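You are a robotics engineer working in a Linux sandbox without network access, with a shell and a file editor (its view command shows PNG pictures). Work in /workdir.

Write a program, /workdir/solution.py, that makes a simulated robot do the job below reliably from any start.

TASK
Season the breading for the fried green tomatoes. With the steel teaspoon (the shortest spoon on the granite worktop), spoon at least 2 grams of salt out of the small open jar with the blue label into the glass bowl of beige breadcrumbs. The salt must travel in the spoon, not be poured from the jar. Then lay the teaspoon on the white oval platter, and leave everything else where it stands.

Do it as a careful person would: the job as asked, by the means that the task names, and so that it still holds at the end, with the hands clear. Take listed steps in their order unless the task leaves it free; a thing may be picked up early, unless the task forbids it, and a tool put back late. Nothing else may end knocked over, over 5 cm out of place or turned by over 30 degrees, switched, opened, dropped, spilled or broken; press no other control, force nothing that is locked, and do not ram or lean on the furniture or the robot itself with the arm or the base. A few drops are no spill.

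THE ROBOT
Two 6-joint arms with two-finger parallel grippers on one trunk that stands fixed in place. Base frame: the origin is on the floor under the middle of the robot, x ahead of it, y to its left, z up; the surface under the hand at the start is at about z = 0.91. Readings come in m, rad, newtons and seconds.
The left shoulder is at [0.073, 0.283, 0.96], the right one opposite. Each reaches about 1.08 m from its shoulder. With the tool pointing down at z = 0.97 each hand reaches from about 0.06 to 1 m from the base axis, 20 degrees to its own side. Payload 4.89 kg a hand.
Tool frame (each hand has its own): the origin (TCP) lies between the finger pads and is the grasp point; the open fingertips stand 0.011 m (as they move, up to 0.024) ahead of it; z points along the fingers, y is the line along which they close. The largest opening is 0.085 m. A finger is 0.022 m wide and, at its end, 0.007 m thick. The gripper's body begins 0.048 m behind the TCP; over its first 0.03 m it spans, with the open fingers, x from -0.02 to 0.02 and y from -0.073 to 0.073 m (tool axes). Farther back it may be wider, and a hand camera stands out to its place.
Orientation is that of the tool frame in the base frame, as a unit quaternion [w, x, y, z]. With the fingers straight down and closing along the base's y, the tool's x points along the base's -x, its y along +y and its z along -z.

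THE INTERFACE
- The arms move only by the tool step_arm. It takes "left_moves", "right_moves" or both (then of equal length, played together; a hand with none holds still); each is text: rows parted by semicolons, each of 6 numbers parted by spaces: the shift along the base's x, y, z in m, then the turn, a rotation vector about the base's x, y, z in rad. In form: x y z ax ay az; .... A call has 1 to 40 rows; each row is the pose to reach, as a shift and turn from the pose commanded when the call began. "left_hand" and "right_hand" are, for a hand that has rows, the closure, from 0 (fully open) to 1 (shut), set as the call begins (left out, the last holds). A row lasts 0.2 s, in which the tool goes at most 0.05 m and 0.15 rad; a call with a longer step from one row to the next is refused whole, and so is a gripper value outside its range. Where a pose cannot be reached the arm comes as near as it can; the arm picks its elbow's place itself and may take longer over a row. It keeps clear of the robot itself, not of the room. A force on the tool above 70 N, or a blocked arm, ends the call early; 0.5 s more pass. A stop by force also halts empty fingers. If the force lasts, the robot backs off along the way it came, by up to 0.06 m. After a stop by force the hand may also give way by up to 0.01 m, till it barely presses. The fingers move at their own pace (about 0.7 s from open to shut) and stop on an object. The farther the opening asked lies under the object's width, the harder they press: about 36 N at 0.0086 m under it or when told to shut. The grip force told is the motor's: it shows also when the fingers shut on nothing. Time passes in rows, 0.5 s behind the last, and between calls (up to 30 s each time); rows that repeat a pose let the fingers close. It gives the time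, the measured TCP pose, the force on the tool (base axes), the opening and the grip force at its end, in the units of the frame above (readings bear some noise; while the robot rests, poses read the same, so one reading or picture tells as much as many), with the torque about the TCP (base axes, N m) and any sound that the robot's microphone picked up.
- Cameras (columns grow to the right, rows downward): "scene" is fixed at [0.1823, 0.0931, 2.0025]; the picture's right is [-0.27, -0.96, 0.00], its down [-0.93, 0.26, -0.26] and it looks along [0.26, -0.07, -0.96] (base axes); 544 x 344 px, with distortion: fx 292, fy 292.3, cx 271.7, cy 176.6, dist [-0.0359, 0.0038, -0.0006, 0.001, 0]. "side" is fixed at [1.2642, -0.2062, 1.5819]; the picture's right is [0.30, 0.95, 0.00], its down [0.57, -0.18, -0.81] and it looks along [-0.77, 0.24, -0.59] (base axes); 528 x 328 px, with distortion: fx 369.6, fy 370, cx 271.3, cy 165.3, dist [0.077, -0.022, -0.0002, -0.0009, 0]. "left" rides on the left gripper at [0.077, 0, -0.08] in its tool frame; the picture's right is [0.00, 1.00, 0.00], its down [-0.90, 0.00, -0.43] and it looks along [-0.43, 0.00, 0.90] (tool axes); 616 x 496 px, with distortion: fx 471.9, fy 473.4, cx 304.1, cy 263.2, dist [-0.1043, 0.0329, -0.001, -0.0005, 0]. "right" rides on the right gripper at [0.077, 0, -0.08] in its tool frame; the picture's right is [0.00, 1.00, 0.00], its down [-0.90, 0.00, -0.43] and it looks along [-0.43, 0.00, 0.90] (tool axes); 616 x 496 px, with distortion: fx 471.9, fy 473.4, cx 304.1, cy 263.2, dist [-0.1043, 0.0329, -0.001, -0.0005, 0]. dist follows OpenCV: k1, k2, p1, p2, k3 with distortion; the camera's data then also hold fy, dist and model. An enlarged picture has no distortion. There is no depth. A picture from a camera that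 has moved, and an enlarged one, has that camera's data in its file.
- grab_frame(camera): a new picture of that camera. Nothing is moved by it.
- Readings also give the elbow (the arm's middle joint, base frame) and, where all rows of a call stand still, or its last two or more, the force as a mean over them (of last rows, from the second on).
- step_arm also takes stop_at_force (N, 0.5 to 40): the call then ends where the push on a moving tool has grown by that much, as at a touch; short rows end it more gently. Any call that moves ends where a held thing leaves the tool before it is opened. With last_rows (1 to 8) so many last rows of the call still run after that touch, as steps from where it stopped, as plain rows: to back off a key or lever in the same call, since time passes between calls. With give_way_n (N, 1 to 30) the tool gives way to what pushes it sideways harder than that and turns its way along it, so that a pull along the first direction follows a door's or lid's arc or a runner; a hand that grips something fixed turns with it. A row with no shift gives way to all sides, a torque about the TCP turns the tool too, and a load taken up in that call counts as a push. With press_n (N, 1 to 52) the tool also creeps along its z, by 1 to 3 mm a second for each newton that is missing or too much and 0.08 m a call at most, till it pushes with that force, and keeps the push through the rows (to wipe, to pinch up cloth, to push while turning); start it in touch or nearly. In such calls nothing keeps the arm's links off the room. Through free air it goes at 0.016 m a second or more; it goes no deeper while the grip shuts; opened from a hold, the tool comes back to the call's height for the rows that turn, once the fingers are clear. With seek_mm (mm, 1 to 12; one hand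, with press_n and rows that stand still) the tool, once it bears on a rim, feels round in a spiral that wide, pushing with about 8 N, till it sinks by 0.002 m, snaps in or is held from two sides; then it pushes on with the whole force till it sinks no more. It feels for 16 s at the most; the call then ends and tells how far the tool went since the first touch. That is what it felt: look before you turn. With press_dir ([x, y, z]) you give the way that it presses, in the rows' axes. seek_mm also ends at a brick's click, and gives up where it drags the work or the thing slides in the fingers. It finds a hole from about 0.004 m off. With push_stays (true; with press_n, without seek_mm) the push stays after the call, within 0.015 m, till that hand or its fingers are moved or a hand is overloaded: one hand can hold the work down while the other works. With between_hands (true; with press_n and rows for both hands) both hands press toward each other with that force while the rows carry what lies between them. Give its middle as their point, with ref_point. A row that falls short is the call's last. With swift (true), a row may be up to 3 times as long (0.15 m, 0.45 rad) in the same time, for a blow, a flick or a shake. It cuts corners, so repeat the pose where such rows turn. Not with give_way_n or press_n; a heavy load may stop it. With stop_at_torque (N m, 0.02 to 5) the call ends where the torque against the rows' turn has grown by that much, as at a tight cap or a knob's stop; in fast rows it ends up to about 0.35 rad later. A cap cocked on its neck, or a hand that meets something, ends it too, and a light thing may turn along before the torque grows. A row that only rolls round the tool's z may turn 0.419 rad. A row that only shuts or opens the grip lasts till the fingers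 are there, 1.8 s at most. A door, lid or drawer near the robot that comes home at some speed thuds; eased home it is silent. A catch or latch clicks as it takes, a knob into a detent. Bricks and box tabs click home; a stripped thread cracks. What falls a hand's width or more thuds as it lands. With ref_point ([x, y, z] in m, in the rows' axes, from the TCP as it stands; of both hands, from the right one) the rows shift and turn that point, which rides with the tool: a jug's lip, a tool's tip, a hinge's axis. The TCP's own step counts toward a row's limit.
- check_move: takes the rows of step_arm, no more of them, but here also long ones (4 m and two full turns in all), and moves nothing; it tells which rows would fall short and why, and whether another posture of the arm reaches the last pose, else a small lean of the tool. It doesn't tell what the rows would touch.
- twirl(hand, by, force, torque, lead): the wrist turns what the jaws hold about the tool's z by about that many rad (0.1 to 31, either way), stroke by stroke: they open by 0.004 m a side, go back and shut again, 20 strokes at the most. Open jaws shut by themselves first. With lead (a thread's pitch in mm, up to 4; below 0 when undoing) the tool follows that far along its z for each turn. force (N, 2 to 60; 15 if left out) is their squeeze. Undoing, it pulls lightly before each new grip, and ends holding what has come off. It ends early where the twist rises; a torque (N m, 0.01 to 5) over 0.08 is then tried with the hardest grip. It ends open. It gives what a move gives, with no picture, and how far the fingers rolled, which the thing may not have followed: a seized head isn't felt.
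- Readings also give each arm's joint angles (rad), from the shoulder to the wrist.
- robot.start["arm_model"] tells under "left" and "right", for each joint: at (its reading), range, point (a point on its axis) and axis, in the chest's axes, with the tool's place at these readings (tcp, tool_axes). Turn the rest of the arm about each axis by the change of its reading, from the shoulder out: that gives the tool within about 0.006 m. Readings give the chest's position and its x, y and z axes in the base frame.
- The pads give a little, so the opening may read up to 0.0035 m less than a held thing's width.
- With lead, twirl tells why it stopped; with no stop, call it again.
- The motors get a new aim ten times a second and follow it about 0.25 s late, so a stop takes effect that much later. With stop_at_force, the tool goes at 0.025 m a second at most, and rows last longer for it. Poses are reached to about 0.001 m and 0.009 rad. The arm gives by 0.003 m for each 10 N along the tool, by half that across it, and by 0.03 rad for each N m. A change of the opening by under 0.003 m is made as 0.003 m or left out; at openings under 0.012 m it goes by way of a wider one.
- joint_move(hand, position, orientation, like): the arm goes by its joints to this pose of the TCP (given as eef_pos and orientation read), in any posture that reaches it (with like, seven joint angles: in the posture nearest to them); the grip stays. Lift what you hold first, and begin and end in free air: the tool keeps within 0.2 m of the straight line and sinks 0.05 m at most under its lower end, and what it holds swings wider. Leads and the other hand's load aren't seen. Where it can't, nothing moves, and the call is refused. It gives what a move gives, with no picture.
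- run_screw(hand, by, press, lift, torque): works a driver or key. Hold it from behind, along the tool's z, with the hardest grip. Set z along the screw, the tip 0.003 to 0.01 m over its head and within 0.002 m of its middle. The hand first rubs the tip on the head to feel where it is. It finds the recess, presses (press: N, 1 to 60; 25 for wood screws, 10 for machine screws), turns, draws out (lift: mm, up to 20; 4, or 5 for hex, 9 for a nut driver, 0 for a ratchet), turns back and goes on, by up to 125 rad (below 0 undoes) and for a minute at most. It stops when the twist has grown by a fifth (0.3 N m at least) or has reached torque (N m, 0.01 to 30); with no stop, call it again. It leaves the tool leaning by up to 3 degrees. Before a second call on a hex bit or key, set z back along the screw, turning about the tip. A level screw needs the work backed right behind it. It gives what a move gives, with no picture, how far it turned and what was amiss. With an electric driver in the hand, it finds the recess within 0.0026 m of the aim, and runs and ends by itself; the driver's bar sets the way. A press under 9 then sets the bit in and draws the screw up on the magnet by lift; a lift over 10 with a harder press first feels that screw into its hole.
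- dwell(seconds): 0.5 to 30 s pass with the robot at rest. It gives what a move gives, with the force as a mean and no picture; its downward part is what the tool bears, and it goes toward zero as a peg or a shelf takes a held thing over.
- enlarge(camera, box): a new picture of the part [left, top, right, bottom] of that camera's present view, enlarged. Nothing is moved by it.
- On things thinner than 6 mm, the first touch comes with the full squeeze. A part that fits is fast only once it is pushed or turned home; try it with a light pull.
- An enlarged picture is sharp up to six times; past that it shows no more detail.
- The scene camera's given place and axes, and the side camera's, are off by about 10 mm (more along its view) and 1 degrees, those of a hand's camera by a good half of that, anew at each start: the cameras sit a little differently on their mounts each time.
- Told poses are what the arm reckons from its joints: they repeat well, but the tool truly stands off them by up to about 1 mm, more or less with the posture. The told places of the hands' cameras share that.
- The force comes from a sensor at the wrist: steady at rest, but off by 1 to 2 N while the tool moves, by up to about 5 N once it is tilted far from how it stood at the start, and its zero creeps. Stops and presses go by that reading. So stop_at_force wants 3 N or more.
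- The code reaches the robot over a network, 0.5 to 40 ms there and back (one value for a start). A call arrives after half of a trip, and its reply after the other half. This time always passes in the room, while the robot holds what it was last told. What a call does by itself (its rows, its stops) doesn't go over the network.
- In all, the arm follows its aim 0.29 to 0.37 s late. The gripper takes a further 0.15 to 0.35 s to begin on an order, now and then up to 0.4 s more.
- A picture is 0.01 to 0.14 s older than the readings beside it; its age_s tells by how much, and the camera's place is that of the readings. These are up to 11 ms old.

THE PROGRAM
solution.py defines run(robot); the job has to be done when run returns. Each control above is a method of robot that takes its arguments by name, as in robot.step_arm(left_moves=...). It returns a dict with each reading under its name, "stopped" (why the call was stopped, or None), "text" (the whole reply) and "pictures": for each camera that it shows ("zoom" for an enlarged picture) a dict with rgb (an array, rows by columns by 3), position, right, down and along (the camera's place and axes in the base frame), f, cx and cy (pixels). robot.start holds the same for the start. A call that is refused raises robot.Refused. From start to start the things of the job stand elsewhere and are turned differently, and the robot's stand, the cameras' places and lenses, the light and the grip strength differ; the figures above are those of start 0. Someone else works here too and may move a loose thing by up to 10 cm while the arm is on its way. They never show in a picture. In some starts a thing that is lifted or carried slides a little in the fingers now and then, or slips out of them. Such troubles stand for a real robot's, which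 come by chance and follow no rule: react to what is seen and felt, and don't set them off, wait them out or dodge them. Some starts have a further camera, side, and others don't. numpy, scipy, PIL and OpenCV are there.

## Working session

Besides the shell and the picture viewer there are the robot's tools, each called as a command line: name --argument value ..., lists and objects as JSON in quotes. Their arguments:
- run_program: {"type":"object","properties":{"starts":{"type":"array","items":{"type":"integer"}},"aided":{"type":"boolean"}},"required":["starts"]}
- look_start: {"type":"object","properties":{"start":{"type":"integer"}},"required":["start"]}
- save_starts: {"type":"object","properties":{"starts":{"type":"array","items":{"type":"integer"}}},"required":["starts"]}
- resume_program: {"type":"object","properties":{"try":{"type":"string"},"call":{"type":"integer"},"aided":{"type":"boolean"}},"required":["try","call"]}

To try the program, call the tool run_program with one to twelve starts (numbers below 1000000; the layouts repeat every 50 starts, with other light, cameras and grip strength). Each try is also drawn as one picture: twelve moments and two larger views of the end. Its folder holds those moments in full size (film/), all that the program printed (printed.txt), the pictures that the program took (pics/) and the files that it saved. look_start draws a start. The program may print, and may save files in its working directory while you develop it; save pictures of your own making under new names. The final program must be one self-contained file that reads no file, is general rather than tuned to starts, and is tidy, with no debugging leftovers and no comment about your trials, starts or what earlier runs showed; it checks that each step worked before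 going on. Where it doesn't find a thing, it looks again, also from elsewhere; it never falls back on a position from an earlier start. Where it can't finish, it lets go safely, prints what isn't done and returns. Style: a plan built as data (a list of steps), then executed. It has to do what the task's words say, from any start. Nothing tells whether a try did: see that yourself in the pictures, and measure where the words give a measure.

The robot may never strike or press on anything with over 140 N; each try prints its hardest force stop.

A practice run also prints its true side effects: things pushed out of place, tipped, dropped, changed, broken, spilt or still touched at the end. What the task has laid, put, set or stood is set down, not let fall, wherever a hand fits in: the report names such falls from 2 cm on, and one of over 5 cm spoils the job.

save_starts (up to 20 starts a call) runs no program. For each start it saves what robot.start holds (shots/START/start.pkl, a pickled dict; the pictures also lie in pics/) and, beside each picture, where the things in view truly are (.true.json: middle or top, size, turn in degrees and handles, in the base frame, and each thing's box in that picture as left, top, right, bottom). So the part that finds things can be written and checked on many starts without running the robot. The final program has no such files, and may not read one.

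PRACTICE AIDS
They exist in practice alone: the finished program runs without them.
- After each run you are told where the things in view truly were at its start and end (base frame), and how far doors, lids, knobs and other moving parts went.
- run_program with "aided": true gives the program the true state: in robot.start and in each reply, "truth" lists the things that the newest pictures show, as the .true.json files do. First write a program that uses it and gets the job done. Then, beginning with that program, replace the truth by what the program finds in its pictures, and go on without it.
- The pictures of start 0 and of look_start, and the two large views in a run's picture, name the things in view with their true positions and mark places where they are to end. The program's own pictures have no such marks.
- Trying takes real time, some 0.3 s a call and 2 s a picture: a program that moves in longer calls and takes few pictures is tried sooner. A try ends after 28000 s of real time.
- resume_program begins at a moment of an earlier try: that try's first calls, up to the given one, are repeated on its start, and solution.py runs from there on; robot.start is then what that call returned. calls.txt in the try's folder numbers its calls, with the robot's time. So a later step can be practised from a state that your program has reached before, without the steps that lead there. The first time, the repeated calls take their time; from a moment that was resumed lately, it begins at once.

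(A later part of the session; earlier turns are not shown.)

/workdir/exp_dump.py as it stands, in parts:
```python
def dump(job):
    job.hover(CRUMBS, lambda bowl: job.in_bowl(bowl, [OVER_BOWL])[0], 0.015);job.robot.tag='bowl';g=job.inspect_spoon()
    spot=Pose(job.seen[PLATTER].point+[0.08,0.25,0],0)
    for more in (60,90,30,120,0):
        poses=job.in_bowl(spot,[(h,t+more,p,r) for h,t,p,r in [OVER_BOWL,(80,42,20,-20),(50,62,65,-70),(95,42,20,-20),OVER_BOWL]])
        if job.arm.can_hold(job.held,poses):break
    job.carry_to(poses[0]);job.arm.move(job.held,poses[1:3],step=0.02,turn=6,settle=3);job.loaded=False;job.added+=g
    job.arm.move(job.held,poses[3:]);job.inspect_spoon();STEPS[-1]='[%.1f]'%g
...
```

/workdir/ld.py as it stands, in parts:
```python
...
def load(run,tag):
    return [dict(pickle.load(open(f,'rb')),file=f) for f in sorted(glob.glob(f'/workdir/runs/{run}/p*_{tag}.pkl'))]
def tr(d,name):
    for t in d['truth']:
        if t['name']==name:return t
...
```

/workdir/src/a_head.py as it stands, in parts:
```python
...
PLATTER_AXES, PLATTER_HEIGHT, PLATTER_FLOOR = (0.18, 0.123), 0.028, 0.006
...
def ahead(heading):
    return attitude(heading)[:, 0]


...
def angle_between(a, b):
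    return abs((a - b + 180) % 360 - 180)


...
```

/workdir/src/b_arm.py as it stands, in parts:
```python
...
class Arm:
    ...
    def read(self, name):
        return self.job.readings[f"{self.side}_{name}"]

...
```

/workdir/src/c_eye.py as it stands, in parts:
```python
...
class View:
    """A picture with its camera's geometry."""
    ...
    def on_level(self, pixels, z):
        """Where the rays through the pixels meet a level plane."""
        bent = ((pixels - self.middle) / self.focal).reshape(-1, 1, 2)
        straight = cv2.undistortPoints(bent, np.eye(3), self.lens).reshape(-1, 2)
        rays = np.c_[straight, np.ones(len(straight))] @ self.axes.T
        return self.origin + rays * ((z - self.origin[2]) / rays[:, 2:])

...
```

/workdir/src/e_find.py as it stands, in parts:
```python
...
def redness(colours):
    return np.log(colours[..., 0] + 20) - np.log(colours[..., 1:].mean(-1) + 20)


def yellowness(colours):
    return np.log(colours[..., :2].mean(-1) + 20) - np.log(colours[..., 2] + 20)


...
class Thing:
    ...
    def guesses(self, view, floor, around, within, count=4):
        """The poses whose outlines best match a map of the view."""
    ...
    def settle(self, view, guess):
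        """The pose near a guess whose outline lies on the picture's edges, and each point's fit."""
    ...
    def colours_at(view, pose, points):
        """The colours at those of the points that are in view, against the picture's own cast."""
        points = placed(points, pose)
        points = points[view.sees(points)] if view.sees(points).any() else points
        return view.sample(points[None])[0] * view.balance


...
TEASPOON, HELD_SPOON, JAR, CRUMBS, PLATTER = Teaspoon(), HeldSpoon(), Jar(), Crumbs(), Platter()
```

```bash
cd /workdir && sed -n 1,420p src/f_job.py
```

```text
# ------------------------------------------------------------------ the job

WANTED_GRAMS, AIMED_GRAMS = 2.0, 2.6    # the second allows for a misjudged spoonful
HALF_OPEN, SHUT = 0.7, 1.0
ON_EDGE = 0.0038                        # a smaller opening means that the spoon has rolled on its side
TOUCH = 4.0                             # N
CLEAR = 0.125                           # height at which hand and spoon pass over jar and bowl

Grip = namedtuple("Grip", "distance lean facing", defaults=(0, 0))
# Leaning back, the hand can tip the spoon steeply into the jar, and the camera sees into its bowl.
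WORKING_GRIP = Grip(0.092, 30)
TURNING_GRIPS = [Grip(distance, lean, facing)
                 for distance in (0.092, 0.07, 0.108, 0.058) for lean in (0, 15, -15) for facing in (0, 180)]
PRESSING_GRIPS = [Grip(0.115, 30), Grip(0.12), Grip(0.12, 0, 180), Grip(0.115, -15)]

# Where the spoon has no room, it is laid down this far off; never nearer to the worktop's front edge.
SHIFTS = np.array([(0, 0, 0), (0, -0.05, 0), (0.05, 0, 0), (0, 0.05, 0), (0, -0.1, 0), (0, 0.1, 0)])

# The hand that is not needed waits here.
PARKED = Pose(np.array([0.24, -0.42, 1.61]), 180, 38, 36)
# Spots that are looked at in turn; together they cover the worktop within reach.
LOOKOUTS = [(0.36, 0.22), (0.76, 0.14), (0.38, -0.14), (0.62, -0.08), (0.36, -0.34), (0.42, 0.48), (0.72, 0.42),
            (0.42, 0.04)]

# With the spoon's tip here, the camera sees spoon and jar side by side.
BESIDE_JAR = np.array([0.04, 0.058, CLEAR])
# The tip's way through the jar: ahead of its axis (mm), over the worktop (mm), pitch. It goes down to the
# floor, across it and up the far wall, which keeps the salt on the spoon while that comes level.
STROKE = [(15, 84, 10), (12, 56, 40), (-2, 44, 70), (-6, 28, 80), (-5, 15, 79), (-5, 6.5, 78), (-5, 6.5, 78),
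          (8, 6.5, 65), (19, 6.5, 58), (28, 6.5, 54), (28, 6.5, 54), (28, 20, 45), (28, 30, 37.5), (28, 40, 28.5),
          (28, 50, 18.5), (28, 60, 9), (25, 84, -8)]
# The wall is nearer than that (mm), so the tip stays on it and nudges the jar; but only for so many strokes.
JAR_WALL, NUDGING_STROKES = 22.5, 5
# A stroke leaves a hollow, so one after another takes these headings past the arm's own.
SCOOPING_TURNS = (105, 165, 75)
# The tip's way over the middle of the crumbs: over the worktop (mm), heading past the arm's own, pitch, roll.
TIPPING = [(130, 32, -8, 0), (95, 42, 20, -20), (70, 62, 65, -70)]


class Job:
    """What is known of the scene and of the work done, and the actions that the plan calls."""

    def __init__(self, robot):
        self.robot, self.readings = robot, robot.start
        self.worktop = WORKTOP_Z
        self.arm, self.idle_arm = Arm(self, "left"), Arm(self, "right")
        self.eye = self.arm.eye
        self.seen = {}              # each thing's pose when it was last seen
        self.resting_place = None   # a free place for the spoon, where the working grip has reached it
        self.parked = self.calibrated = self.laid = False
        self.unsettled = self.grip_is_good = self.dipping = self.loaded = False
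        self.strokes, self.added = 0, 0.0

    # -------------------------------------------------------------- state

    @property
    def held(self):
        return self.arm.held

    @property
    def spoon_waits(self):
        return self.calibrated and not (self.held or self.laid)

    @property
    def seasoned(self):
        return self.added >= AIMED_GRAMS

    @property
    def wants_salt(self):
        return self.held and not (self.loaded or self.seasoned)

    def obstacles(self):
        sizes = {CRUMBS: (BOWL_RADIUS, BOWL_HEIGHT)}
        if not self.dipping:
            sizes[JAR] = (JAR_RADIUS, JAR_HEIGHT)
        return [Obstacle(self.seen[thing].point, radius, self.worktop + height)
                for thing, (radius, height) in sizes.items() if thing in self.seen]

    def from_platter(self, spoon):
        """How far out each point of the spoon lies, where the platter's middle is 0 and its rim 1."""
        platter = self.seen[PLATTER]
        points = (placed(TEASPOON.outline, spoon) - platter.point) @ attitude(platter.heading)
        return np.linalg.norm(points[:, :2] / PLATTER_AXES, axis=1)

    def from_jar(self, spoon):
        return min(gap(point, self.seen[JAR].point) for point in placed(TEASPOON.outline, spoon)) - JAR_RADIUS

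    def has_room(self, spoon):
        return self.from_jar(spoon) > 0.008 and self.from_platter(spoon).min() > 1.05

    def check_grip(self):
        left = "left the tool" in (self.readings["stopped"] or "") or self.arm.read("gripper_width") < 0.0012
        if self.held and left:
            self.release(self.arm.where(self.held))
            raise Dropped("the teaspoon slipped out of the fingers")

    def release(self, pose):
        self.seen[TEASPOON], self.arm.held, self.loaded, self.unsettled = pose, None, False, True

    # -------------------------------------------------------------- looking

    def get_clear(self):
        """Goes straight up till hand and spoon are above jar and bowl."""
        place, tool = self.arm.tool()
        self.arm.rise(place[2] + self.worktop + CLEAR - 0.025 - self.arm.lowest(place, tool))
        self.dipping = False

    def look_down(self, spot, distance=0.44):
        """A view of a spot from above, with the least turn of the wrist; None if out of reach."""
        self.get_clear()
        target = at_height(spot, self.worktop)
        now, outward = self.arm.where(self.eye.frame).heading, self.arm.outward(target)
        headings = sorted(outward + np.arange(60, 301, 30), key=lambda heading: angle_between(heading, now))
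        pitches = (0,) if self.loaded else (0, -15, 15)
        return self.eye.look_at(target, distance, [(heading, pitch) for pitch in pitches for heading in headings])

    def notice(self, thing, view):
        """Looks for a thing in the present view and keeps its pose."""
        floor = self.worktop
        if thing is TEASPOON and self.calibrated and self.from_platter(self.seen[thing]).mean() < 1:
            floor += PLATTER_FLOOR
        pose = thing.find(view, floor, self.seen.get(thing)) if view else None
        if pose and thing is TEASPOON and view.origin[2] > floor + 0.3:
            pose = thing.find(self.eye.enlarge(placed(thing.outline, pose), 30), floor, pose, within=0.17)
        if pose:
            self.seen[thing] = pose
        return pose

    def search(self, things):
        """Finds things anew: first round where they last were, then all over the worktop."""
        last = [self.seen[thing].point for thing in things if thing in self.seen]
        spots = last + sorted(LOOKOUTS, key=lambda spot: gap(spot, last[0])) if last else LOOKOUTS
        for distance, spot in product((0.44, 0.32), spots):
            view = self.look_down(spot, distance)
            things = [thing for thing in things if not self.notice(thing, view)]
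            if not things:
                return
        raise Trouble("could not find the " + " and the ".join(thing.name for thing in things))

    def hover(self, thing, way, tolerance):
        """Brings the spoon to the start of a way till a fresh look finds the thing where it was expected."""
        for _ in range(5):
            expected, start = self.seen[thing], way(self.seen[thing])[0]
            self.carry_to(start)
            in_view = self.notice(thing, self.eye.take())
            if not in_view:
                self.search([thing])
            if gap(self.seen[thing].point, expected.point) < tolerance:
                if not in_view:
                    self.carry_to(start)
                return
        raise Trouble(f"the {thing.name} does not stay where it is seen")

    def inspect_spoon(self):
        """Measures how the spoon sits in the fingers, and returns the grams of salt on it."""
        view = self.eye.enlarge(placed(HELD_SPOON.outline, self.arm.where(self.held)), 45)
        tool, wanted = self.eye.tool_of(view), grip_frame(*WORKING_GRIP)
        grip = HELD_SPOON.grip_seen(view, tool, wanted) if self.arm.read("gripper_width") > ON_EDGE else None
        if grip is None:
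            self.grip_is_good = False
            return 0.0
        self.arm.held = grip
        slide, _, sag = wanted.axes.T @ (grip.origin - wanted.origin)
        roll = np.degrees(rotation_vector(wanted.axes.T @ grip.axes)[0])
        self.grip_is_good = -0.005 < slide < 0.01 and -0.016 < sag < 0.008 and abs(roll) < 10
        return HELD_SPOON.grams(view, pose_of(grip, *tool))

    # -------------------------------------------------------------- handling the spoon

    def can_take(self, spoon, grip, margin=Arm.MARGIN):
        spoon = spoon._replace(roll=0.0)
        return self.arm.can_hold(grip_frame(*grip), [spoon, raised(spoon, CLEAR)], margin)

    def come_down(self, grip):
        """Brings the half-open fingers just over the spoon's handle, looking on the way; returns its pose."""
        frame, spoon = grip_frame(*grip), self.seen[TEASPOON]._replace(roll=0.0)
        # An upright hand has to stand nearer to the spoon's bowl to see all of it.
        watching = grip_frame(*grip._replace(distance=min(grip.distance, 0.055 + grip.lean / 800)))
        self.get_clear()
        if not any(self.arm.travel(f, [raised(spoon, CLEAR)], closure=HALF_OPEN) for f in (watching, frame)):
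            raise Trouble("no free way to the teaspoon")
        for heights in [(0.03,), (0.012,)] if grip is WORKING_GRIP else [(CLEAR, 0.012)]:
            expected, view = spoon, self.eye.take()
            self.notice(JAR, view)
            if not self.notice(TEASPOON, view):
                self.unsettled = True
                raise Trouble("the teaspoon is not to be seen where it was")
            spoon = self.seen[TEASPOON]._replace(roll=0.0)
            if gap(spoon.point, expected.point) > 0.012 or angle_between(spoon.heading, expected.heading) > 8:
                raise Trouble("the teaspoon has moved")
            self.arm.move(frame, [raised(spoon, height) for height in heights], step=0.02)
        return spoon

    def touch_down(self, frame, pose, depth=0.012):
        if not self.arm.move(frame, [raised(pose, -depth)], step=0.001, touch=TOUCH):
            raise Trouble("felt nothing under the hand")

    def pinch(self, grip):
        """Shuts the fingers on the spoon's handle, just off what it lies on."""
        frame, spoon = grip_frame(*grip), self.come_down(grip)
        self.touch_down(frame, spoon)
        self.arm.move(frame, [raised(self.arm.where(frame), 0.001)])
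        self.arm.set_fingers(SHUT)
        if not 0.0015 < self.arm.read("gripper_width") < 0.011:
            self.arm.set_fingers(HALF_OPEN)
            self.unsettled = True
            raise Trouble("the fingers missed the teaspoon's handle")
        self.arm.held, self.grip_is_good = frame, False

    def carry_to(self, pose):
        self.get_clear()
        if self.loaded:
            self.arm.move(self.held, [pose], step=0.025, turn=6)
        elif not self.arm.travel(self.held, [pose]):
            raise Trouble("no free way for the teaspoon")

    def first_way(self, ways, margin=0.008):
        """The first of several lists of poses that the spoon can be taken through."""
        for poses in ways:
            if self.arm.can_hold(self.held, poses, margin):
                return poses
        raise Trouble("the teaspoon cannot be brought there")

    def way_down(self, places, height):
        """Over and on the first place in reach; tip first, if the spoon has sagged too far to lie level."""
        poses = (place._replace(pitch=pitch) for pitch, place in product((0, 8, 16, 24), places))
        return self.first_way([raised(pose, height), pose] for pose in poses)

    def set_down(self, pose):
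        """Lowers the spoon from above the pose till it lies, and lets go."""
        self.arm.move(self.held, [raised(pose, 0.016)], step=0.02)
        self.touch_down(self.held, pose, depth=0.02 + 0.0016 * pose.pitch)
        self.release(pose._replace(pitch=0.0))
        self.arm.set_fingers(HALF_OPEN)
        self.get_clear()

    def way_through(self, jar):
        """From beside the jar through the salt, and back beside it."""
        def stroke(turn):
            heading = self.arm.outward(jar.point) + turn
            farthest = np.inf if self.strokes < NUDGING_STROKES else JAR_WALL
            beside = Pose(jar.point + attitude(heading) @ BESIDE_JAR, heading)
            poses = [Pose(jar.point + (ahead(heading) * min(out, farthest) + UP * height) / 1000, heading, pitch)
                     for out, height, pitch in STROKE]
            return [beside, *poses, beside._replace(pitch=poses[-1].pitch)]

        turns = sorted(range(60, 211, 15), key=lambda turn: abs(turn - SCOOPING_TURNS[self.strokes % 3]))
        return self.first_way(map(stroke, turns), margin=-0.01)

    def way_over(self, bowl):
        """Level over the crumbs, then tipped out; a little higher where the hand would meet the rim."""
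        def tipping(more, lift):
            heading = self.arm.outward(bowl.point) + more
            poses = [Pose(bowl.point + UP * (height + lift) / 1000, heading + turn, pitch, roll)
                     for height, turn, pitch, roll in TIPPING]
            return [pose._replace(point=placed(np.array([0.012, 0, 0]), pose)) for pose in poses]

        return self.first_way(tipping(more, lift) for more in (0, -15, 15, -30, 30) for lift in (0, 10, 20, 30))

    def way_onto(self, platter):
        """From high enough to see the platter down to its middle."""
        rest = platter.point + UP * (PLATTER_FLOOR + SPOON_TIP_HEIGHT)
        places = [Pose(rest + shift * ahead(platter.heading) + SPOON_LENGTH / 2 * ahead(heading), heading)
                  for heading in platter.heading + np.array([0, 180, 30, 210, -30, 150, 60, 240, -60, 120])
                  for shift in (0, 0.03, -0.03)]
        return self.way_down(places, 0.24)

    # -------------------------------------------------------------- the plan's actions

    def park_idle_arm(self):
        for arm in (self.idle_arm, self.arm):
            arm.rise(self.worktop + 0.32, step=0.04)
        if not self.idle_arm.travel(HAND, [PARKED]):
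            raise Trouble("no free way for the idle arm")
        self.parked = True

    def survey(self):
        self.search([thing for thing in (TEASPOON, JAR, CRUMBS, PLATTER) if thing not in self.seen])

    def calibrate(self):
        spoon, jar = self.seen[TEASPOON].point, self.seen[JAR].point
        views = []
        for spot in (at_height(spoon + share * (jar - spoon), self.worktop) for share in (0.3, 0.6)):
            outward = self.arm.outward(spot)
            for turn, pitch, distance in ((105, 0, 0.42), (60, 10, 0.25), (130, -10, 0.3), (210, 25, 0.25)):
                aims = [(outward + turn + more, pitch + lean) for more in (0, -30, 30) for lean in (0, 10, -10)]
                views.append(self.eye.look_at(spot, distance, aims))
            views = [view for view in views if view]
            measured = measure_mount(views, spot) if len(views) > 2 else None
            if measured:
                self.eye.mount_error, self.worktop = measured
                self.calibrated = True
                for thing in (TEASPOON, JAR):
                    self.seen[thing] = thing.find(views[0], self.worktop, self.seen[thing]) or self.seen[thing]
                return
        raise Trouble("the camera's views of the worktop do not agree")

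    def settle_spoon(self):
        """Finds the spoon anew. If it rests on one side of its bowl, a touch on the handle rights it."""
        self.search([TEASPOON])
        spoon = self.seen[TEASPOON]
        grip = next((grip for grip in PRESSING_GRIPS if self.can_take(spoon, grip)), None)
        if grip and abs(spoon.roll) > 10 and not self.seasoned:
            frame, spoon = grip_frame(*grip), self.come_down(grip)
            self.arm.set_fingers(SHUT)
            self.touch_down(frame, spoon)
            self.arm.move(frame, [raised(spoon, 0.012)], step=0.003)
        self.unsettled = False

    def turn_spoon(self):
        """Lays the spoon another way round where the working grip is out of reach or room."""
        spoon = self.seen[TEASPOON]._replace(roll=0.0)
        grips = [grip for grip in TURNING_GRIPS if self.can_take(spoon, grip)]
        for shift, by in product(SHIFTS, (40, -40, 180, 160, -160, 140, -140, 120, -120, 90, -90, 60, -60, 0)):
            goal = turned(spoon._replace(point=spoon.point + shift), by, SPOON_LENGTH / 2)
            nearby = [turned(goal, more, SPOON_LENGTH / 2) for more in (-6, 6)]
            if self.has_room(goal) and all(self.can_take(pose, WORKING_GRIP, margin=0.012) for pose in nearby):
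                if grip := next((grip for grip in grips if self.can_take(goal, grip)), None):
                    self.pinch(grip)
                    self.carry_to(raised(goal, CLEAR))
                    self.set_down(goal)
                    return
        raise Trouble("there is no room to take the teaspoon")

    def take_spoon(self):
        self.pinch(WORKING_GRIP)
        self.resting_place = self.resting_place or self.seen[TEASPOON]._replace(roll=0.0)
        self.get_clear()
        self.inspect_spoon()

    def put_spoon_back(self):
        place = self.resting_place or self.seen[TEASPOON]._replace(roll=0.0)
        places = [place._replace(point=place.point + shift) for shift in SHIFTS]
        over, pose = self.way_down([place for place in places if self.has_room(place)] or places, CLEAR)
        self.carry_to(over)
        self.set_down(pose)

    def fill_spoon(self):
        self.hover(JAR, self.way_through, 0.01)
        self.inspect_spoon()
        if not self.grip_is_good:
            raise Trouble("the teaspoon has shifted in the fingers")
        poses = self.way_through(self.seen[JAR])
        self.dipping, self.strokes = True, self.strokes + 1
        self.arm.move(self.held, poses, step=0.028, turn=8)
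        self.dipping, self.loaded = False, True
        self.inspect_spoon()

    def empty_spoon(self):
        self.hover(CRUMBS, self.way_over, 0.015)
        before = self.inspect_spoon()
        poses = self.way_over(self.seen[CRUMBS])
        self.arm.move(self.held, poses, step=0.02, turn=6, settle=3)
        self.loaded, self.added = False, self.added + before
        self.arm.move(self.held, poses[-2::-1])
        self.added -= min(before, self.inspect_spoon())

    def lay_spoon(self):
        self.hover(PLATTER, self.way_onto, 0.015)
        self.inspect_spoon()
        over, pose = self.way_onto(self.seen[PLATTER])
        self.carry_to(over)
        self.set_down(pose)
        self.search([PLATTER, TEASPOON])
        self.unsettled, self.laid = False, self.from_platter(self.seen[TEASPOON]).max() < 0.9

    def let_go(self):
        """Leaves things safe: the spoon laid down, the hand up."""
        for action in (self.put_spoon_back, self.get_clear) if self.held else (self.get_clear,):
            try:
                action()
            except (Trouble, self.robot.Refused) as trouble:
                print(f"Could not {action.__name__.replace('_', ' ')}: {trouble}.")


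# ------------------------------------------------------------------ the plan

# The first step that is due and has tries left is done next, so a slip or a thin spoonful leads back by itself.
Step = namedtuple("Step", "name action due tries")

PLAN = [
    Step("park the idle arm", Job.park_idle_arm, lambda job: not job.parked, 2),
    Step("find the things", Job.survey, lambda job: len(job.seen) < 4, 2),
    Step("measure the camera's mount", Job.calibrate, lambda job: len(job.seen) == 4 and not job.calibrated, 2),
    Step("find and right the teaspoon", Job.settle_spoon, lambda job: job.spoon_waits and job.unsettled, 50),
    Step("turn the teaspoon within reach", Job.turn_spoon,
         lambda job: job.spoon_waits and not job.can_take(job.seen[TEASPOON], WORKING_GRIP), 10),
    Step("take the teaspoon", Job.take_spoon, lambda job: job.spoon_waits, 40),
    Step("empty the teaspoon over the breadcrumbs", Job.empty_spoon, lambda job: job.loaded, 12),
    Step("put the teaspoon down for a new grip", Job.put_spoon_back,
         lambda job: job.wants_salt and not job.grip_is_good, 16),
    Step("fill the teaspoon with salt", Job.fill_spoon, lambda job: job.wants_salt, 20),
    Step("lay the teaspoon on the platter", Job.lay_spoon, lambda job: job.held, 5),
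]


def run(robot):
    job = Job(robot)
    tries, failed = {step: step.tries for step in PLAN}, []
    while step := next((step for step in PLAN if tries[step] and step.due(job)), None):
        tries[step] -= 1
        try:
            step.action(job)
            failed.clear()
        except (Trouble, robot.Refused) as trouble:
            print(f"While trying to {step.name}: {trouble}.")
            failed.append(step)
            if failed[-3:] == [step] * 3:
                tries[step] = 0
    job.let_go()
    print(f"At least {job.added:.1f} g of salt went into the breadcrumbs.")
    if job.added < WANTED_GRAMS:
        print(f"Not done: that is less than {WANTED_GRAMS:.0f} g.")
    print("The teaspoon lies on the platter." if job.laid else "Not done: the teaspoon is not on the platter.")
```

```bash
cd /workdir && cat src/b_arm.py src/c_eye.py src/d_calib.py; cat dev_log.py build.sh lg.sh show.py ld.py; ls runs | tail -20
```

```text
# ------------------------------------------------------------------ the arms

class Chain:
    """Kinematics of one arm."""

    TURNING = [0, 1, 3, 4, 5, 6]

    def __init__(self, start, side):
        model = start["arm_model"][side]
        chest = np.array(start["chest position"])
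        self.zero = np.array(model["at"])[self.TURNING]
        self.points = np.array(model["point"])[self.TURNING] + chest
        axes = np.array(model["axis"])[self.TURNING]
        self.axes = axes / np.linalg.norm(axes, axis=1, keepdims=True)
        self.tcp = np.array(model["tcp"]) + chest
        self.tool = Rotation.from_matrix(np.array(model["tool_axes"]).T).as_matrix()
        self.low, self.high = (np.array(model["range"])[self.TURNING] + [0.04, -0.04]).T
        # Turned farther out, the shoulder would meet the worktop; leaning back, the elbow the room.
        self.low[:3] = np.maximum(self.low[:3], [-0.1, -0.85, 0.3])
        self.low[4], self.high[4] = 0.3, np.pi - 0.3

    def forward(self, angles):
        """The tool's place and axes, and each joint's point and axis."""
        turns = Rotation.from_rotvec(self.axes * (angles - self.zero)[:, None]).as_matrix()
        turned, shift, points, axes = np.eye(3), np.zeros(3), [], []
        for point, axis, turn in zip(self.points, self.axes, turns):
            points.append(turned @ point + shift)
            axes.append(turned @ axis)
            shift = shift + turned @ (point - turn @ point)
            turned = turned @ turn
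        return turned @ self.tcp + shift, turned @ self.tool, np.array(points), np.array(axes)

    def solve(self, place, tool, angles):
        """Joint angles near the given ones that reach the pose, or None."""
        for _ in range(20):
            now, now_tool, points, axes = self.forward(angles)
            error = np.r_[place - now, 0.3 * rotation_vector(tool @ now_tool.T)]
            if np.linalg.norm(error) < 5e-4:
                return angles
            jacobian = np.vstack([np.cross(axes, now - points).T, 0.3 * axes.T])
            step = np.linalg.solve(jacobian.T @ jacobian + 1e-5 * np.eye(6), jacobian.T @ error)
            angles = angles + step * min(1.0, 0.3 / np.abs(step).max())
        return None

    def posture(self, place, tool):
        """The joint angles that reach the pose with the elbow up, or None."""
        foot, angles = self.points[0], self.zero.copy()
        angles[0] += self.axes[0, 2] * np.radians(bearing(foot, place) - bearing(foot, self.tcp))
        _, now_tool, _, axes = self.forward(angles)
        angles[5] += rotation_vector(tool @ now_tool.T) @ axes[5]
        angles = self.solve(place, tool, angles)
        if angles is None:
            return None
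        angles[5] = (angles[5] + np.pi) % (2 * np.pi) - np.pi
        return angles if ((angles >= self.low) & (angles <= self.high)).all() else None


def hand_hull():
    """Points on the half-open hand and its camera, in the tool's frame."""
    sections = [(0.011, 0.021, 0.024), (0.011, 0.027, 0.010), (0.013, 0.036, -0.008), (0.015, 0.046, -0.027),
                (0.017, 0.058, -0.05), (0.018, 0.068, -0.075), (0.03, 0.03, -0.107), (0.03, 0.03, -0.18)]
    points = [(i * x, j * y, z) for x, y, z in sections for i in (-1, 1) for j in (-1, 0, 1)]
    points += [(x, y, z) for x, z in ((-0.056, -0.088), (0.087, -0.088), (0.098, -0.11))
               for y in (-0.017, 0.017)]
    return np.array(points)


class Arm:
    """One arm: plans paths for a frame on its tool, checks them and moves along them."""

    HULL = hand_hull()
    WRIST_RADIUS = 0.06
    MARGIN = 0.004

    def __init__(self, job, side):
        self.job, self.robot, self.side = job, job.robot, side
        self.chain = Chain(self.robot.start, side)
        self.eye = Eye(self)
        self.held = None    # the frame of the spoon's tip while it is in the fingers

    def read(self, name):
        return self.job.readings[f"{self.side}_{name}"]

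    def tool(self):
        w, x, y, z = self.read("orientation")
        return np.array(self.read("eef_pos")), Rotation.from_quat([x, y, z, w]).as_matrix()

    def angles(self):
        return np.array(self.read("joint angles"))[Chain.TURNING]

    def where(self, frame):
        return pose_of(frame, *self.tool())

    def outward(self, point):
        """The heading from this arm's foot to a point."""
        return bearing(self.chain.points[0], point)

    def lowest(self, place, tool):
        """The height of the lowest point of the hand and of what it holds."""
        points = np.vstack([self.HULL, self.held.origin]) if self.held else self.HULL
        return (place + points @ tool.T)[:, 2].min()

    def room(self, place, tool, angles):
        """The least distance from the hand and the wrist to an obstacle."""
        wrist = np.vstack([self.chain.forward(angles)[2][3:], place - 0.242 * tool[:, 2]])
        points = np.vstack([place + self.HULL @ tool.T, wrist])
        radii = np.r_[np.zeros(len(self.HULL)), np.full(len(wrist), self.WRIST_RADIUS)]
        least = wrist[:, 2].min() - self.WRIST_RADIUS - self.job.worktop - PLATTER_HEIGHT
        for obstacle in self.job.obstacles():
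            beside = np.linalg.norm(points[:, :2] - obstacle.centre[:2], axis=1) - obstacle.radius
            least = min(least, (np.maximum(beside, points[:, 2] - obstacle.top) - radii).min())
        return least

    def can_hold(self, frame, poses, margin=MARGIN):
        """Whether the arm can take each of the poses, wherever it comes from."""
        for pose in poses:
            place, tool = tool_for(frame, pose)
            angles = self.chain.posture(place, tool)
            if angles is None or self.room(place, tool, angles) < margin:
                return False
        return True

    def is_free(self, rows, margin=MARGIN):
        """Whether the joints can follow the rows, clear of what is known and of the robot itself."""
        angles = self.angles()
        low, high = np.minimum(self.chain.low, angles) - 0.02, np.maximum(self.chain.high, angles) + 0.02
        room = min(margin, self.room(*self.tool(), angles)) - 0.002
        for place, tool in rows:
            reached = self.chain.solve(place, tool, angles)
            if reached is None or np.abs(reached - angles).max() > 0.5:
                return False
            angles = reached
            if (angles < low).any() or (angles > high).any() or self.room(place, tool, angles) < room:
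                return False
        some = rows[::-1][::len(rows) // 40 + 1][::-1]
        return "fall short" not in self.robot.check_move(**{f"{self.side}_moves": self.row_text(some)})["text"]

    @staticmethod
    def rows_along(tool_at, step, turn):
        """Tool poses, one a row, along a path that is given as a function from 0 to 1."""
        fine = [tool_at(t) for t in np.linspace(0, 1, 13)]
        shift = max(np.linalg.norm(b[0] - a[0]) for a, b in zip(fine, fine[1:]))
        swing = max(np.linalg.norm(rotation_vector(b[1] @ a[1].T)) for a, b in zip(fine, fine[1:]))
        count = int(np.ceil(12 * max(shift / step, np.degrees(swing) / turn, 0.01)))
        return [tool_at(k / count) for k in range(1, count + 1)]

    def straight(self, frame, poses, step=0.04, turn=7.0, margin=MARGIN):
        """Rows that take the frame straight through the poses; None if no way round is free."""
        start = self.where(frame)
        swings = {winding: abs(poses[0].heading + winding - start.heading) for winding in range(-720, 721, 360)}
        for winding in sorted((winding for winding in swings if swings[winding] < 300), key=swings.get):
            keys = [np.r_[start.point, start[1:]]]
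            keys += [np.r_[pose.point, pose.heading + winding, pose[2:]] for pose in poses]
            rows = []
            for a, b in zip(keys, keys[1:]):
                def tool_at(t, a=a, b=b):
                    values = a + (b - a) * t
                    return tool_for(frame, Pose(values[:3], *values[3:]))
                rows += self.rows_along(tool_at, step, turn)
            if self.is_free(rows, margin):
                return rows
        return None

    def by_joints(self, frame, pose):
        """Rows that turn the joints evenly to a pose, lifted where they would dip; None if not free."""
        goal = tool_for(frame, pose)
        start, end = self.angles(), self.chain.posture(*goal)
        floor = min(self.lowest(*self.tool()), self.lowest(*goal))

        def tool_at(t):
            place, tool = self.chain.forward(start + (end - start) * t)[:2]
            return place + UP * max(0.0, floor - self.lowest(place, tool)), tool

        rows = self.rows_along(tool_at, 0.035, 7.0)
        return rows if self.is_free(rows) else None

    def row_text(self, rows):
        place, tool = self.tool()
        lines, last = [], np.zeros(3)
        for point, axes in rows:
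            turn = rotation_vector(axes @ tool.T)
            if np.linalg.norm(turn - last) > np.pi:
                turn *= 1 - 2 * np.pi / np.linalg.norm(turn)
            lines.append(" ".join(f"{value:.5f}" for value in np.r_[point - place, turn]))
            last = turn
        return "; ".join(lines)

    @staticmethod
    def in_calls(rows):
        """The rows in parts that are short enough, and turn little enough, for one call each."""
        part = []
        for row in rows:
            if len(part) == 37 or part and np.linalg.norm(rotation_vector(row[1] @ part[0][1].T)) > 2.6:
                yield part
                part = []
            part.append(row)
        yield part

    def follow(self, rows, closure=None, touch=None, settle=2):
        """Runs the rows. With touch (N), returns whether a touch ended them."""
        for chunk in self.in_calls(rows):
            order = {f"{self.side}_moves": self.row_text(chunk + chunk[-1:] * (0 if touch else settle))}
            if closure is not None:
                order[f"{self.side}_hand"] = closure
            if touch:
                order["stop_at_force"] = touch
            self.job.readings = reply = self.robot.step_arm(**order)
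            self.job.check_grip()
            if reply["stopped"] and touch:
                return True
            if reply["stopped"]:
                raise Trouble(f"the {self.side} arm was stopped: {reply['stopped']}")
            if np.linalg.norm(self.tool()[0] - chunk[-1][0]) > 0.008:
                raise Trouble(f"the {self.side} arm fell short of its aim")
        return False

    def move(self, frame, poses, step=0.04, turn=7.0, touch=None, **how):
        """Goes straight through the poses. A move that feels for a touch is aimed past what is in its way."""
        rows = self.straight(frame, poses, step, turn, -np.inf if touch else self.MARGIN)
        if rows is None:
            raise Trouble(f"the {self.side} arm finds no free way")
        return self.follow(rows, touch=touch, **how)

    def travel(self, frame, poses, **how):
        """Goes to the first of the poses that it has a free way to, and returns that pose or None."""
        for pose in poses:
            if self.can_hold(frame, [pose]):
                rows = self.straight(frame, [pose]) or self.by_joints(frame, pose)
                if rows:
                    self.follow(rows, **how)
                    return pose
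        return None

    def rise(self, height, step=0.02):
        """Takes the hand up to a height; on a slant where the arm is too stretched or folded to go straight."""
        start = self.where(HAND)
        if start.point[2] > height - 0.005:
            return
        for out in (0, -0.03, 0.03, -0.08, 0.08):
            goal = at_height(start.point, height) + out * ahead(self.outward(start.point))
            if rows := self.straight(HAND, [start._replace(point=goal)], step):
                self.follow(rows, settle=0)
                return
        raise Trouble(f"the {self.side} arm finds no free way up")

    def set_fingers(self, closure):
        self.follow([self.tool()], closure=closure)


# ------------------------------------------------------------------ pictures

class View:
    """A picture with its camera's geometry."""

    def __init__(self, picture, mount_error=np.zeros(6), balance=np.ones(3)):
        self.picture = picture
        self.rgb = np.asarray(picture["rgb"], np.float32)
        self.focal = np.array([picture["f"], picture.get("fy", picture["f"])])
        self.middle = np.array([picture["cx"], picture["cy"]])
        self.lens = np.array(picture.get("dist", np.zeros(5)), float)
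        self.balance = balance
        self.place(mount_error)

    def place(self, mount_error):
        told = np.column_stack([self.picture[name] for name in ("right", "down", "along")])
        self.origin = self.picture["position"] + told @ mount_error[:3]
        self.axes = (Rotation.from_matrix(told) * Rotation.from_rotvec(mount_error[3:])).as_matrix()

    def project(self, points):
        """Pixels of points in the base frame; far off the picture for those out of view."""
        local = (points - self.origin) @ self.axes
        x, y = np.moveaxis(local[..., :2] / np.maximum(local[..., 2:], 1e-6), -1, 0)
        x, y = np.clip(x, -1.2, 1.2), np.clip(y, -1.2, 1.2)
        k1, k2, p1, p2, k3 = self.lens
        r = x * x + y * y
        gain = 1 + r * (k1 + r * (k2 + r * k3))
        bent = np.stack([x * gain + 2 * p1 * x * y + p2 * (r + 2 * x * x),
                         y * gain + 2 * p2 * x * y + p1 * (r + 2 * y * y)], -1)
        return bent * self.focal + self.middle

    def on_level(self, pixels, z):
        """Where the rays through the pixels meet a level plane."""
        bent = ((pixels - self.middle) / self.focal).reshape(-1, 1, 2)
        straight = cv2.undistortPoints(bent, np.eye(3), self.lens).reshape(-1, 2)
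        rays = np.c_[straight, np.ones(len(straight))] @ self.axes.T
        return self.origin + rays * ((z - self.origin[2]) / rays[:, 2:])

    def sees(self, points, border=2):
        pixels = self.project(points)
        size = np.array(self.rgb.shape[1::-1])
        return ((pixels >= border) & (pixels <= size - 1 - border)).all(-1)

    def sample(self, points, image=None):
        """An image's values at a two-dimensional array of points."""
        pixels = self.project(points).astype(np.float32)
        return cv2.remap(self.rgb if image is None else image, pixels[..., 0], pixels[..., 1],
                         cv2.INTER_LINEAR, borderMode=cv2.BORDER_REPLICATE)

    def from_above(self, z, cell, centre=None, half=0.45):
        """A map of the level z (rows along x, columns along y): colours, what is seen, points."""
        if centre is None:
            centre = self.on_level(np.array(self.rgb.shape[1::-1]) / 2, z)[0]
        steps = np.arange(-half, half, cell)
        x, y = np.meshgrid(centre[0] + steps, centre[1] + steps, indexing="ij")
        points = np.stack([x, y, np.full_like(x, z)], -1)
        seen = self.sees(points)
        if seen.any():
            box = ndimage.find_objects(seen.astype(int))[0]
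            points, seen = points[box], seen[box]
        pixels_per_cell = cell * self.focal[0] / np.linalg.norm(at_height(centre, z) - self.origin)
        image = cv2.GaussianBlur(self.rgb, (0, 0), 0.4 * pixels_per_cell) if pixels_per_cell > 1.5 else None
        return self.sample(points, image), seen, points


class Eye:
    """A hand's camera, with its colour cast and, once that is measured, the error of its mount."""

    def __init__(self, arm):
        self.arm = arm
        self.mount_error = np.zeros(6)
        self.first = arm.robot.start["pictures"][arm.side]
        self.casts = [self.cast(self.first)]
        view = View(self.first)
        place, tool = arm.tool()
        self.origin, self.axes = tool.T @ (view.origin - place), tool.T @ view.axes
        # Pitch 0 looks straight down, with the heading at the top of the picture.
        self.frame = Frame(self.origin, -self.axes[:, [1, 0, 2]])

    @staticmethod
    def cast(picture):
        logs = np.log(np.asarray(picture["rgb"], float)[::4, ::4].reshape(-1, 3) + 20)
        return np.median(logs - logs.mean(1, keepdims=True), 0)

    def view_of(self, picture):
        return View(picture, self.mount_error, np.exp(-np.median(self.casts, 0)))

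    def take(self):
        picture = self.arm.robot.grab_frame(camera=self.arm.side)["pictures"][self.arm.side]
        self.casts.append(self.cast(picture))
        return self.view_of(picture)

    def enlarge(self, points, margin):
        """An enlarged picture of the given points and that many pixels round them."""
        place, tool = self.arm.tool()
        right, down, along = (tool @ self.axes).T
        view = self.view_of(dict(self.first, position=place + tool @ self.origin, right=right, down=down, along=along))
        pixels, size = view.project(points), np.array(view.rgb.shape[1::-1])
        corners = np.r_[np.clip(pixels.min(0) - margin, 0, size - 40), np.clip(pixels.max(0) + margin, 40, size)]
        reply = self.arm.robot.enlarge(camera=self.arm.side, box=[int(corner) for corner in corners])
        return self.view_of(reply["pictures"]["zoom"])

    def tool_of(self, view):
        """The tool's place and axes when the picture was taken."""
        told = View(view.picture)
        tool = Rotation.from_matrix(told.axes @ self.axes.T).as_matrix()
        return told.origin - tool @ self.origin, tool

    def look_at(self, target, distance, aims):
        """A view of the target from the first of the aims (heading, pitch) in reach, or None."""
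        poses = [Pose(target + distance * attitude(*aim)[:, 2], *aim) for aim in aims]
        return self.take() if self.arm.travel(self.frame, poses) else None


# ------------------------------------------------------------------ measuring the camera's mount

def speckle(colours, cell):
    """The granite's grain, without the light and shade on it."""
    grey = np.log(colours.mean(-1) + 20)
    return cv2.GaussianBlur(grey, (0, 0), 0.0006 / cell) - cv2.GaussianBlur(grey, (0, 0), 0.006 / cell)


def peak(scores):
    """Row and column of the highest score, finer than a cell; None if it lies at the edge."""
    i, j = np.unravel_index(scores.argmax(), scores.shape)
    if not (0 < i < scores.shape[0] - 1 and 0 < j < scores.shape[1] - 1):
        return None
    lines = (scores[i - 1:i + 2, j], scores[i, j - 1:j + 2])
    return np.array([i, j]) + [(a - c) / (2 * (a - 2 * b + c) - 1e-9) for a, b, c in lines]


def common_patches(first, second, centre, z, search, cell=0.001, half=15):
    """Pixels in two views that show the same patches of the worktop."""
    steps = np.arange(-0.22, 0.22, cell)
    x, y = np.meshgrid(centre[0] + steps, centre[1] + steps, indexing="ij")
    points = np.stack([x, y, np.full_like(x, z)], -1)
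    maps = [speckle(view.sample(points), cell) for view in (first, second)]
    whole = ndimage.minimum_filter(first.sees(points) & second.sees(points), 2 * half + 7)
    wide = half + int(search / cell)
    pairs = []
    for i in range(wide, len(steps) - wide, 20):
        for j in range(wide, len(steps) - wide, 20):
            patch = maps[0][i - half:i + half + 1, j - half:j + half + 1]
            if not whole[i, j] or patch.std() < 0.02:
                continue
            around = maps[1][i - wide:i + wide + 1, j - wide:j + wide + 1]
            scores = cv2.matchTemplate(around, patch, cv2.TM_CCOEFF_NORMED)
            best = peak(scores)
            if best is not None and scores.max() > 0.8:
                there = points[i, j] + np.r_[best - wide + half, 0] * cell
                pairs.append(np.r_[first.project(points[i, j]), second.project(there)])
    return np.reshape(pairs, (-1, 4))


def measure_mount(views, centre):
    """The mount's error and the worktop's height that make the views agree; None if they don't."""
    usual = np.array([0.01] * 3 + [0.02] * 3 + [0.002])
    couples = [(a, b) for i, a in enumerate(views) for b in views[:i]]

    def misfits(values):
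        for view in views:
            view.place(values[:6])
        z = WORKTOP_Z + values[6]
        apart = [(a.on_level(p[:, :2], z) - b.on_level(p[:, 2:], z))[:, :2].ravel() for a, b, p in matches]
        return np.concatenate(apart + [values / usual * 0.0003]) / 0.0003

    values = np.zeros(7)
    for search, scales in ((0.04, (10, 1)), (0.004, (1,))):
        matches = [(a, b, common_patches(a, b, centre, WORKTOP_Z + values[6], search)) for a, b in couples]
        matches = [match for match in matches if len(match[2]) >= 4]
        if len(matches) < len(views):
            return None
        for scale in scales:
            values = least_squares(misfits, values, loss="cauchy", f_scale=scale, x_scale=usual).x
        left_over = np.median(np.abs(misfits(values)))
    return (values[:6], WORKTOP_Z + values[6]) if left_over < 2 else None




# ---- development logging
import pickle,time
ALIAS={'bowl of breadcrumbs':'crumb bowl','platter':'serving platter'}
def truth(job,name):
    for t in job.robot.truth:
        if t['name']==ALIAS.get(name,name):return t
class Spy:
    def __init__(s,robot): s.r=robot;s.start=robot.start;s.Refused=robot.Refused;s.truth=list(robot.start.get('truth') or []);s.n=0;s.tag='';s.log=open('log.txt','w');s.w=open('w.txt','w')
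    def say(s,*a):print(s.n,*a,file=s.log,flush=True)
    def __getattr__(s,name):
        f=getattr(s.r,name)
        def g(**kw):
            r=f(**kw);s.n+=1;j=s.job
            if r.get('truth'):
                names={t['name'] for t in r['truth']}
                s.truth=list(r['truth'])+[t for t in s.truth if t['name'] not in names]
            if r.get('pictures'):
                tag=s.tag+('_zoom' if name=='enlarge' else '')
                pickle.dump(dict(pic=list(r['pictures'].values())[0],truth=s.truth,tag=tag,mount=j.eye.mount_error,worktop=j.worktop,balance=np.exp(-np.median(j.eye.casts,0)),grip=j.arm.held and tuple(j.arm.held),eye=(j.eye.origin,j.eye.axes)),open(f'p{s.n:03d}_{tag}.pkl','wb'))
            if r.get('stopped') and 'as much as was asked' not in r['stopped']:print('STOP',s.n,r['stopped'][:150] if 'left the tool' not in r['stopped'] else '',np.round(r['left_eef_pos'],2))
            if name=='check_move' and 'fall short' in r['text']:s.say('CHECK',r['text'][:300])
            if name=='step_arm' and j.arm.held:print(s.n,'t=%.1f'%r['t'],s.tag,r['left_gripper_width'],r['left_grip_force'],np.round(r['left_eef_pos'],3),r['left_force'],file=s.w,flush=True)
            if r.get('sound') : print('SOUND',s.n,r['sound'])
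            return r
        return g
_init=Job.__init__
def _i(self,robot):robot.job=self;_init(self,robot)
Job.__init__=_i
_notice=Job.notice
def _n(self,thing,view):
    p=_notice(self,thing,view);t=truth(self,thing.name);e=''
    if p and t:
        c=p.point-(0.07*ahead(p.heading) if thing is TEASPOON else 0);e=np.round((c-t['centre'])[:2]*1000,1).tolist()
        if thing is TEASPOON:e+=[round(float((p.heading-t['yaw']+180)%360-180),1),'tilt',t['tilt'],round(float(p.roll))]
    self.robot.say('notice',thing.name,p and (p.point.round(3).tolist(),round(float(p.heading))),e);return p
Job.notice=_n
_insp=Job.inspect_spoon
def _s(self):
    old=self.robot.tag;self.robot.tag+='_held';g=self.lastg=_insp(self);self.robot.tag=old;w=grip_frame(*WORKING_GRIP);t=truth(self,'teaspoon');P=self.arm.where(self.arm.held);e=''
    if t:
        c=placed(np.array([-0.07,0,-0.0026]),P);e=f"err {np.round(attitude(*P[1:]).T@(np.array(t['centre'])-c)*1000,1)} tilt {t['tilt']} vs {P.pitch:.1f} jar {truth(self,'salt jar')['centre']} {truth(self,'salt jar')['tilt']}"
    self.robot.say('held',np.round(w.axes.T@(self.arm.held.origin-w.origin)*1000,1),f'score {HELD_SPOON.score:.2f} g {g:.2f} w',self.arm.read('gripper_width'),self.arm.read('grip_force'),e);return g
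Job.inspect_spoon=_s
def _wrap(step):
    def act(job):
        job.robot.tag=step.action.__name__;job.robot.say('==',step.name,'t=%.0f'%job.readings['t']);STEPS.append(step.action.__name__.split('_')[0])
        try:step.action(job)
        except Exception as e:job.robot.say('!!',repr(e));raise
        finally:
            if step.action is Job.fill_spoon:STEPS[-1]+='(%.1f)'%getattr(job,'lastg',0)
    return step._replace(action=act)
STEPS=[];PLAN[:]=map(_wrap,PLAN)
_run=run
def run(robot):
    try:_run(Spy(robot))
    finally:print(*STEPS[3:])
#!/bin/bash
cd /workdir; if [ "$1" = final ]; then cat src/[a-w]_*.py > solution.py; else cat src/[a-w]_*.py dev_log.py $2 > solution.py; fi; python3 -m py_compile solution.py && wc -l solution.py
#!/bin/bash
# lg.sh run [from] [lines]
grep -v "None $" runs/$1/log.txt | awk -v f=${2:-27} '$1>=f' | head -${3:-60} | cut -c1-170 | sed 's/ the teaspoon//; s/notice //; s/ jar \[.*//'
import sys,pickle,glob,numpy as np,cv2
# show.py out cols scale run:n run:n ...
out,cols,scale=sys.argv[1],int(sys.argv[2]),float(sys.argv[3]);ims=[]
for a in sys.argv[4:]:
    r,ns=a.split(':')
    for n in ns.split(','):
        fs=sorted(glob.glob(f'runs/{r}/p{int(n):03d}_*.pkl')) if n.isdigit() else sorted(glob.glob(f'runs/{r}/p*{n}.pkl'))
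        for f in fs:
            d=pickle.load(open(f,'rb'));im=np.ascontiguousarray(np.asarray(d['pic']['rgb'])[...,::-1])
            k=min(616*scale/im.shape[1],496*scale/im.shape[0]);im=cv2.resize(im,None,fx=k,fy=k,interpolation=cv2.INTER_AREA)
            c=np.zeros((int(496*scale)+1,int(616*scale)+1,3),np.uint8);c[:im.shape[0],:im.shape[1]]=im
            cv2.putText(c,r+' '+f.split('/')[-1][:-4],(3,12),0,0.4,(0,255,255),1);ims.append(c)
while len(ims)%cols:ims.append(np.zeros_like(ims[0]))
cv2.imwrite('v/'+out,np.vstack([np.hstack(ims[i:i+cols]) for i in range(0,len(ims),cols)]))
import pickle,glob,sys,time,numpy as np
for f in sorted(glob.glob('/workdir/src/[a-w]_*.py')):exec(open(f).read())
np.set_printoptions(precision=4,suppress=True,linewidth=200)
def load(run,tag):
    return [dict(pickle.load(open(f,'rb')),file=f) for f in sorted(glob.glob(f'/workdir/runs/{run}/p*_{tag}.pkl'))]
def tr(d,name):
    for t in d['truth']:
        if t['name']==name:return t
def save(name,im,scale=1):
    im=np.clip(im,0,255).astype(np.uint8)
    if scale!=1:im=cv2.resize(im,None,fx=scale,fy=scale,interpolation=cv2.INTER_CUBIC)
    cv2.imwrite('/workdir/v/'+name,im[...,::-1] if im.ndim==3 else im)

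def balance(run):
    m=np.median([np.median(np.log(np.asarray(d['pic']['rgb'],float)[::4,::4]+20).reshape(-1,3)@(np.eye(3)-1/3),0) for d in load(run,'survey?')],0)
    return np.exp(-m)
026_start1
026_start11
026_start14
026_start24
026_start26
026_start27
026_start8
027_start0
027_start1
027_start14
027_start26
027_start8
028_start0
028_start11
028_start14
028_start28
028_start29
028_start51
028_start58
028_start72
```

```bash
cd /workdir && export OMP_NUM_THREADS=1; head -60 runs/028_start0/log.txt | cut -c1-160; ls runs/028_start0/*.pkl | head -40; ls runs | wc -l
```

```text
0 == park the idle arm t=0
4 == find the things t=5
7 notice teaspoon None 
7 notice salt jar ([0.376, 0.01, 0.91], 0) [4.2, -6.1]
7 notice bowl of breadcrumbs None 
7 notice platter ([0.323, 0.236, 0.91], 89) [2.8, -14.2]
11 notice teaspoon ([0.742, 0.26, 0.92], 86) [438.2, 342.0, 130.7, 'tilt', 0, 25]
11 notice bowl of breadcrumbs ([0.828, 0.141, 0.91], 0) [6.7, 6.6]
11 == measure the camera's mount t=15
24 == turn the teaspoon within reach t=38
24 !! Trouble('there is no room to take the teaspoon')
24 == turn the teaspoon within reach t=38
24 !! Trouble('there is no room to take the teaspoon')
24 == turn the teaspoon within reach t=38
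24 !! Trouble('there is no room to take the teaspoon')
24 == take the teaspoon t=38
27 notice salt jar None 
27 notice teaspoon None 
27 !! Trouble('the teaspoon is not to be seen where it was')
27 == find and right the teaspoon t=48
30 notice teaspoon None 
34 notice teaspoon None 
38 notice teaspoon None 
42 notice teaspoon ([0.831, -0.024, 0.934], 54) [490.8, 70.9, 99.2, 'tilt', 0, 22]
42 == take the teaspoon t=78
42 !! Trouble('no free way to the teaspoon')
42 == take the teaspoon t=78
42 !! Trouble('no free way to the teaspoon')
42 == take the teaspoon t=78
42 !! Trouble('no free way to the teaspoon')
runs/028_start0/p007_survey.pkl
runs/028_start0/p010_survey.pkl
runs/028_start0/p011_survey_zoom.pkl
runs/028_start0/p015_calibrate.pkl
runs/028_start0/p018_calibrate.pkl
runs/028_start0/p021_calibrate.pkl
runs/028_start0/p024_calibrate.pkl
runs/028_start0/p027_take_spoon.pkl
runs/028_start0/p030_settle_spoon.pkl
runs/028_start0/p033_settle_spoon.pkl
runs/028_start0/p034_settle_spoon_zoom.pkl
runs/028_start0/p037_settle_spoon.pkl
runs/028_start0/p038_settle_spoon_zoom.pkl
runs/028_start0/p041_settle_spoon.pkl
runs/028_start0/p042_settle_spoon_zoom.pkl
78
```

```bash
cd /workdir && export OMP_NUM_THREADS=1; cat > t40.py <<'EOF'
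# candidate statistics for the teaspoon over saved pictures
exec(open('/workdir/ld.py').read())
import os
part=int(sys.argv[1])
files=[]
for r in sorted(os.listdir('runs')):
    if int(r[:3])>=24:
        for t in ('survey','survey_zoom','settle_spoon','settle_spoon_zoom','lay_spoon_zoom'):
            files+=sorted(glob.glob(f'runs/{r}/p*_{t}.pkl'))
files=files[part::2];print(len(files),flush=True)
out=[]
for f in files:
    d=pickle.load(open(f,'rb'))
    if d.get('grip') is not None or 'balance' not in d: continue
    v=View(d['pic'],d['mount'],d['balance']);t=tr(d,'teaspoon');zoom='zoom' in f
    floor=d['worktop']+(PLATTER_FLOOR if 'lay' in f else 0)
    if zoom:
        c=v.on_level(np.array(v.rgb.shape[1::-1])/2,floor)[0];gs=TEASPOON.guesses(v,floor,c,0.17)
    else: gs=TEASPOON.guesses(v,floor,None,0.45)
    for g in gs:
        p,fit=TEASPOON.settle(v,g)
        beside=TEASPOON.colours_at(v,p,TEASPOON.outline+np.sign(TEASPOON.outline)*[0,0.004,0])
        tint=np.percentile(np.hypot(yellowness(beside),redness(beside)),70)
        err=np.linalg.norm((p.point-0.07*ahead(p.heading)-t['centre'])[:2]) if t else 9
        dh=angle_between(p.heading,t['yaw']) if t else 0
        out.append(dict(f=f,zoom=zoom,pose=tuple(p),fit=fit,tint=tint,err=err,dh=dh,parts=[fit[q].mean() for q in TEASPOON.parts]))
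pickle.dump(out,open(f'cand{part}.pkl','wb'))
EOF
(time python3 t40.py 0) > t40_0.log 2>&1 & (time python3 t40.py 1) > t40_1.log 2>&1; wait; cat t40_0.log t40_1.log
```

```text
Still running in the background as job /tmp/bash_jobs.1000/0a2085386af3 (pid 5917).
```

```bash
cd /workdir; cat t40_0.log t40_1.log; ls -la cand*.pkl; cat /tmp/bash_jobs.1000/0a2085386af3/rc; ps aux | grep t40 | head
```

```text
412

real	18m34.868s
user	18m12.895s
sys	0m11.842s
412

real	19m20.686s
user	18m57.567s
sys	0m12.387s
-rw-r--r-- 1 agent agent 3338438 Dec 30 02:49 cand0.pkl
-rw-r--r-- 1 agent agent 3366554 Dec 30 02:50 cand1.pkl
0
agent     5956  0.0  0.0   4320  2660 ?        S    02:56   0:00 grep t40
```

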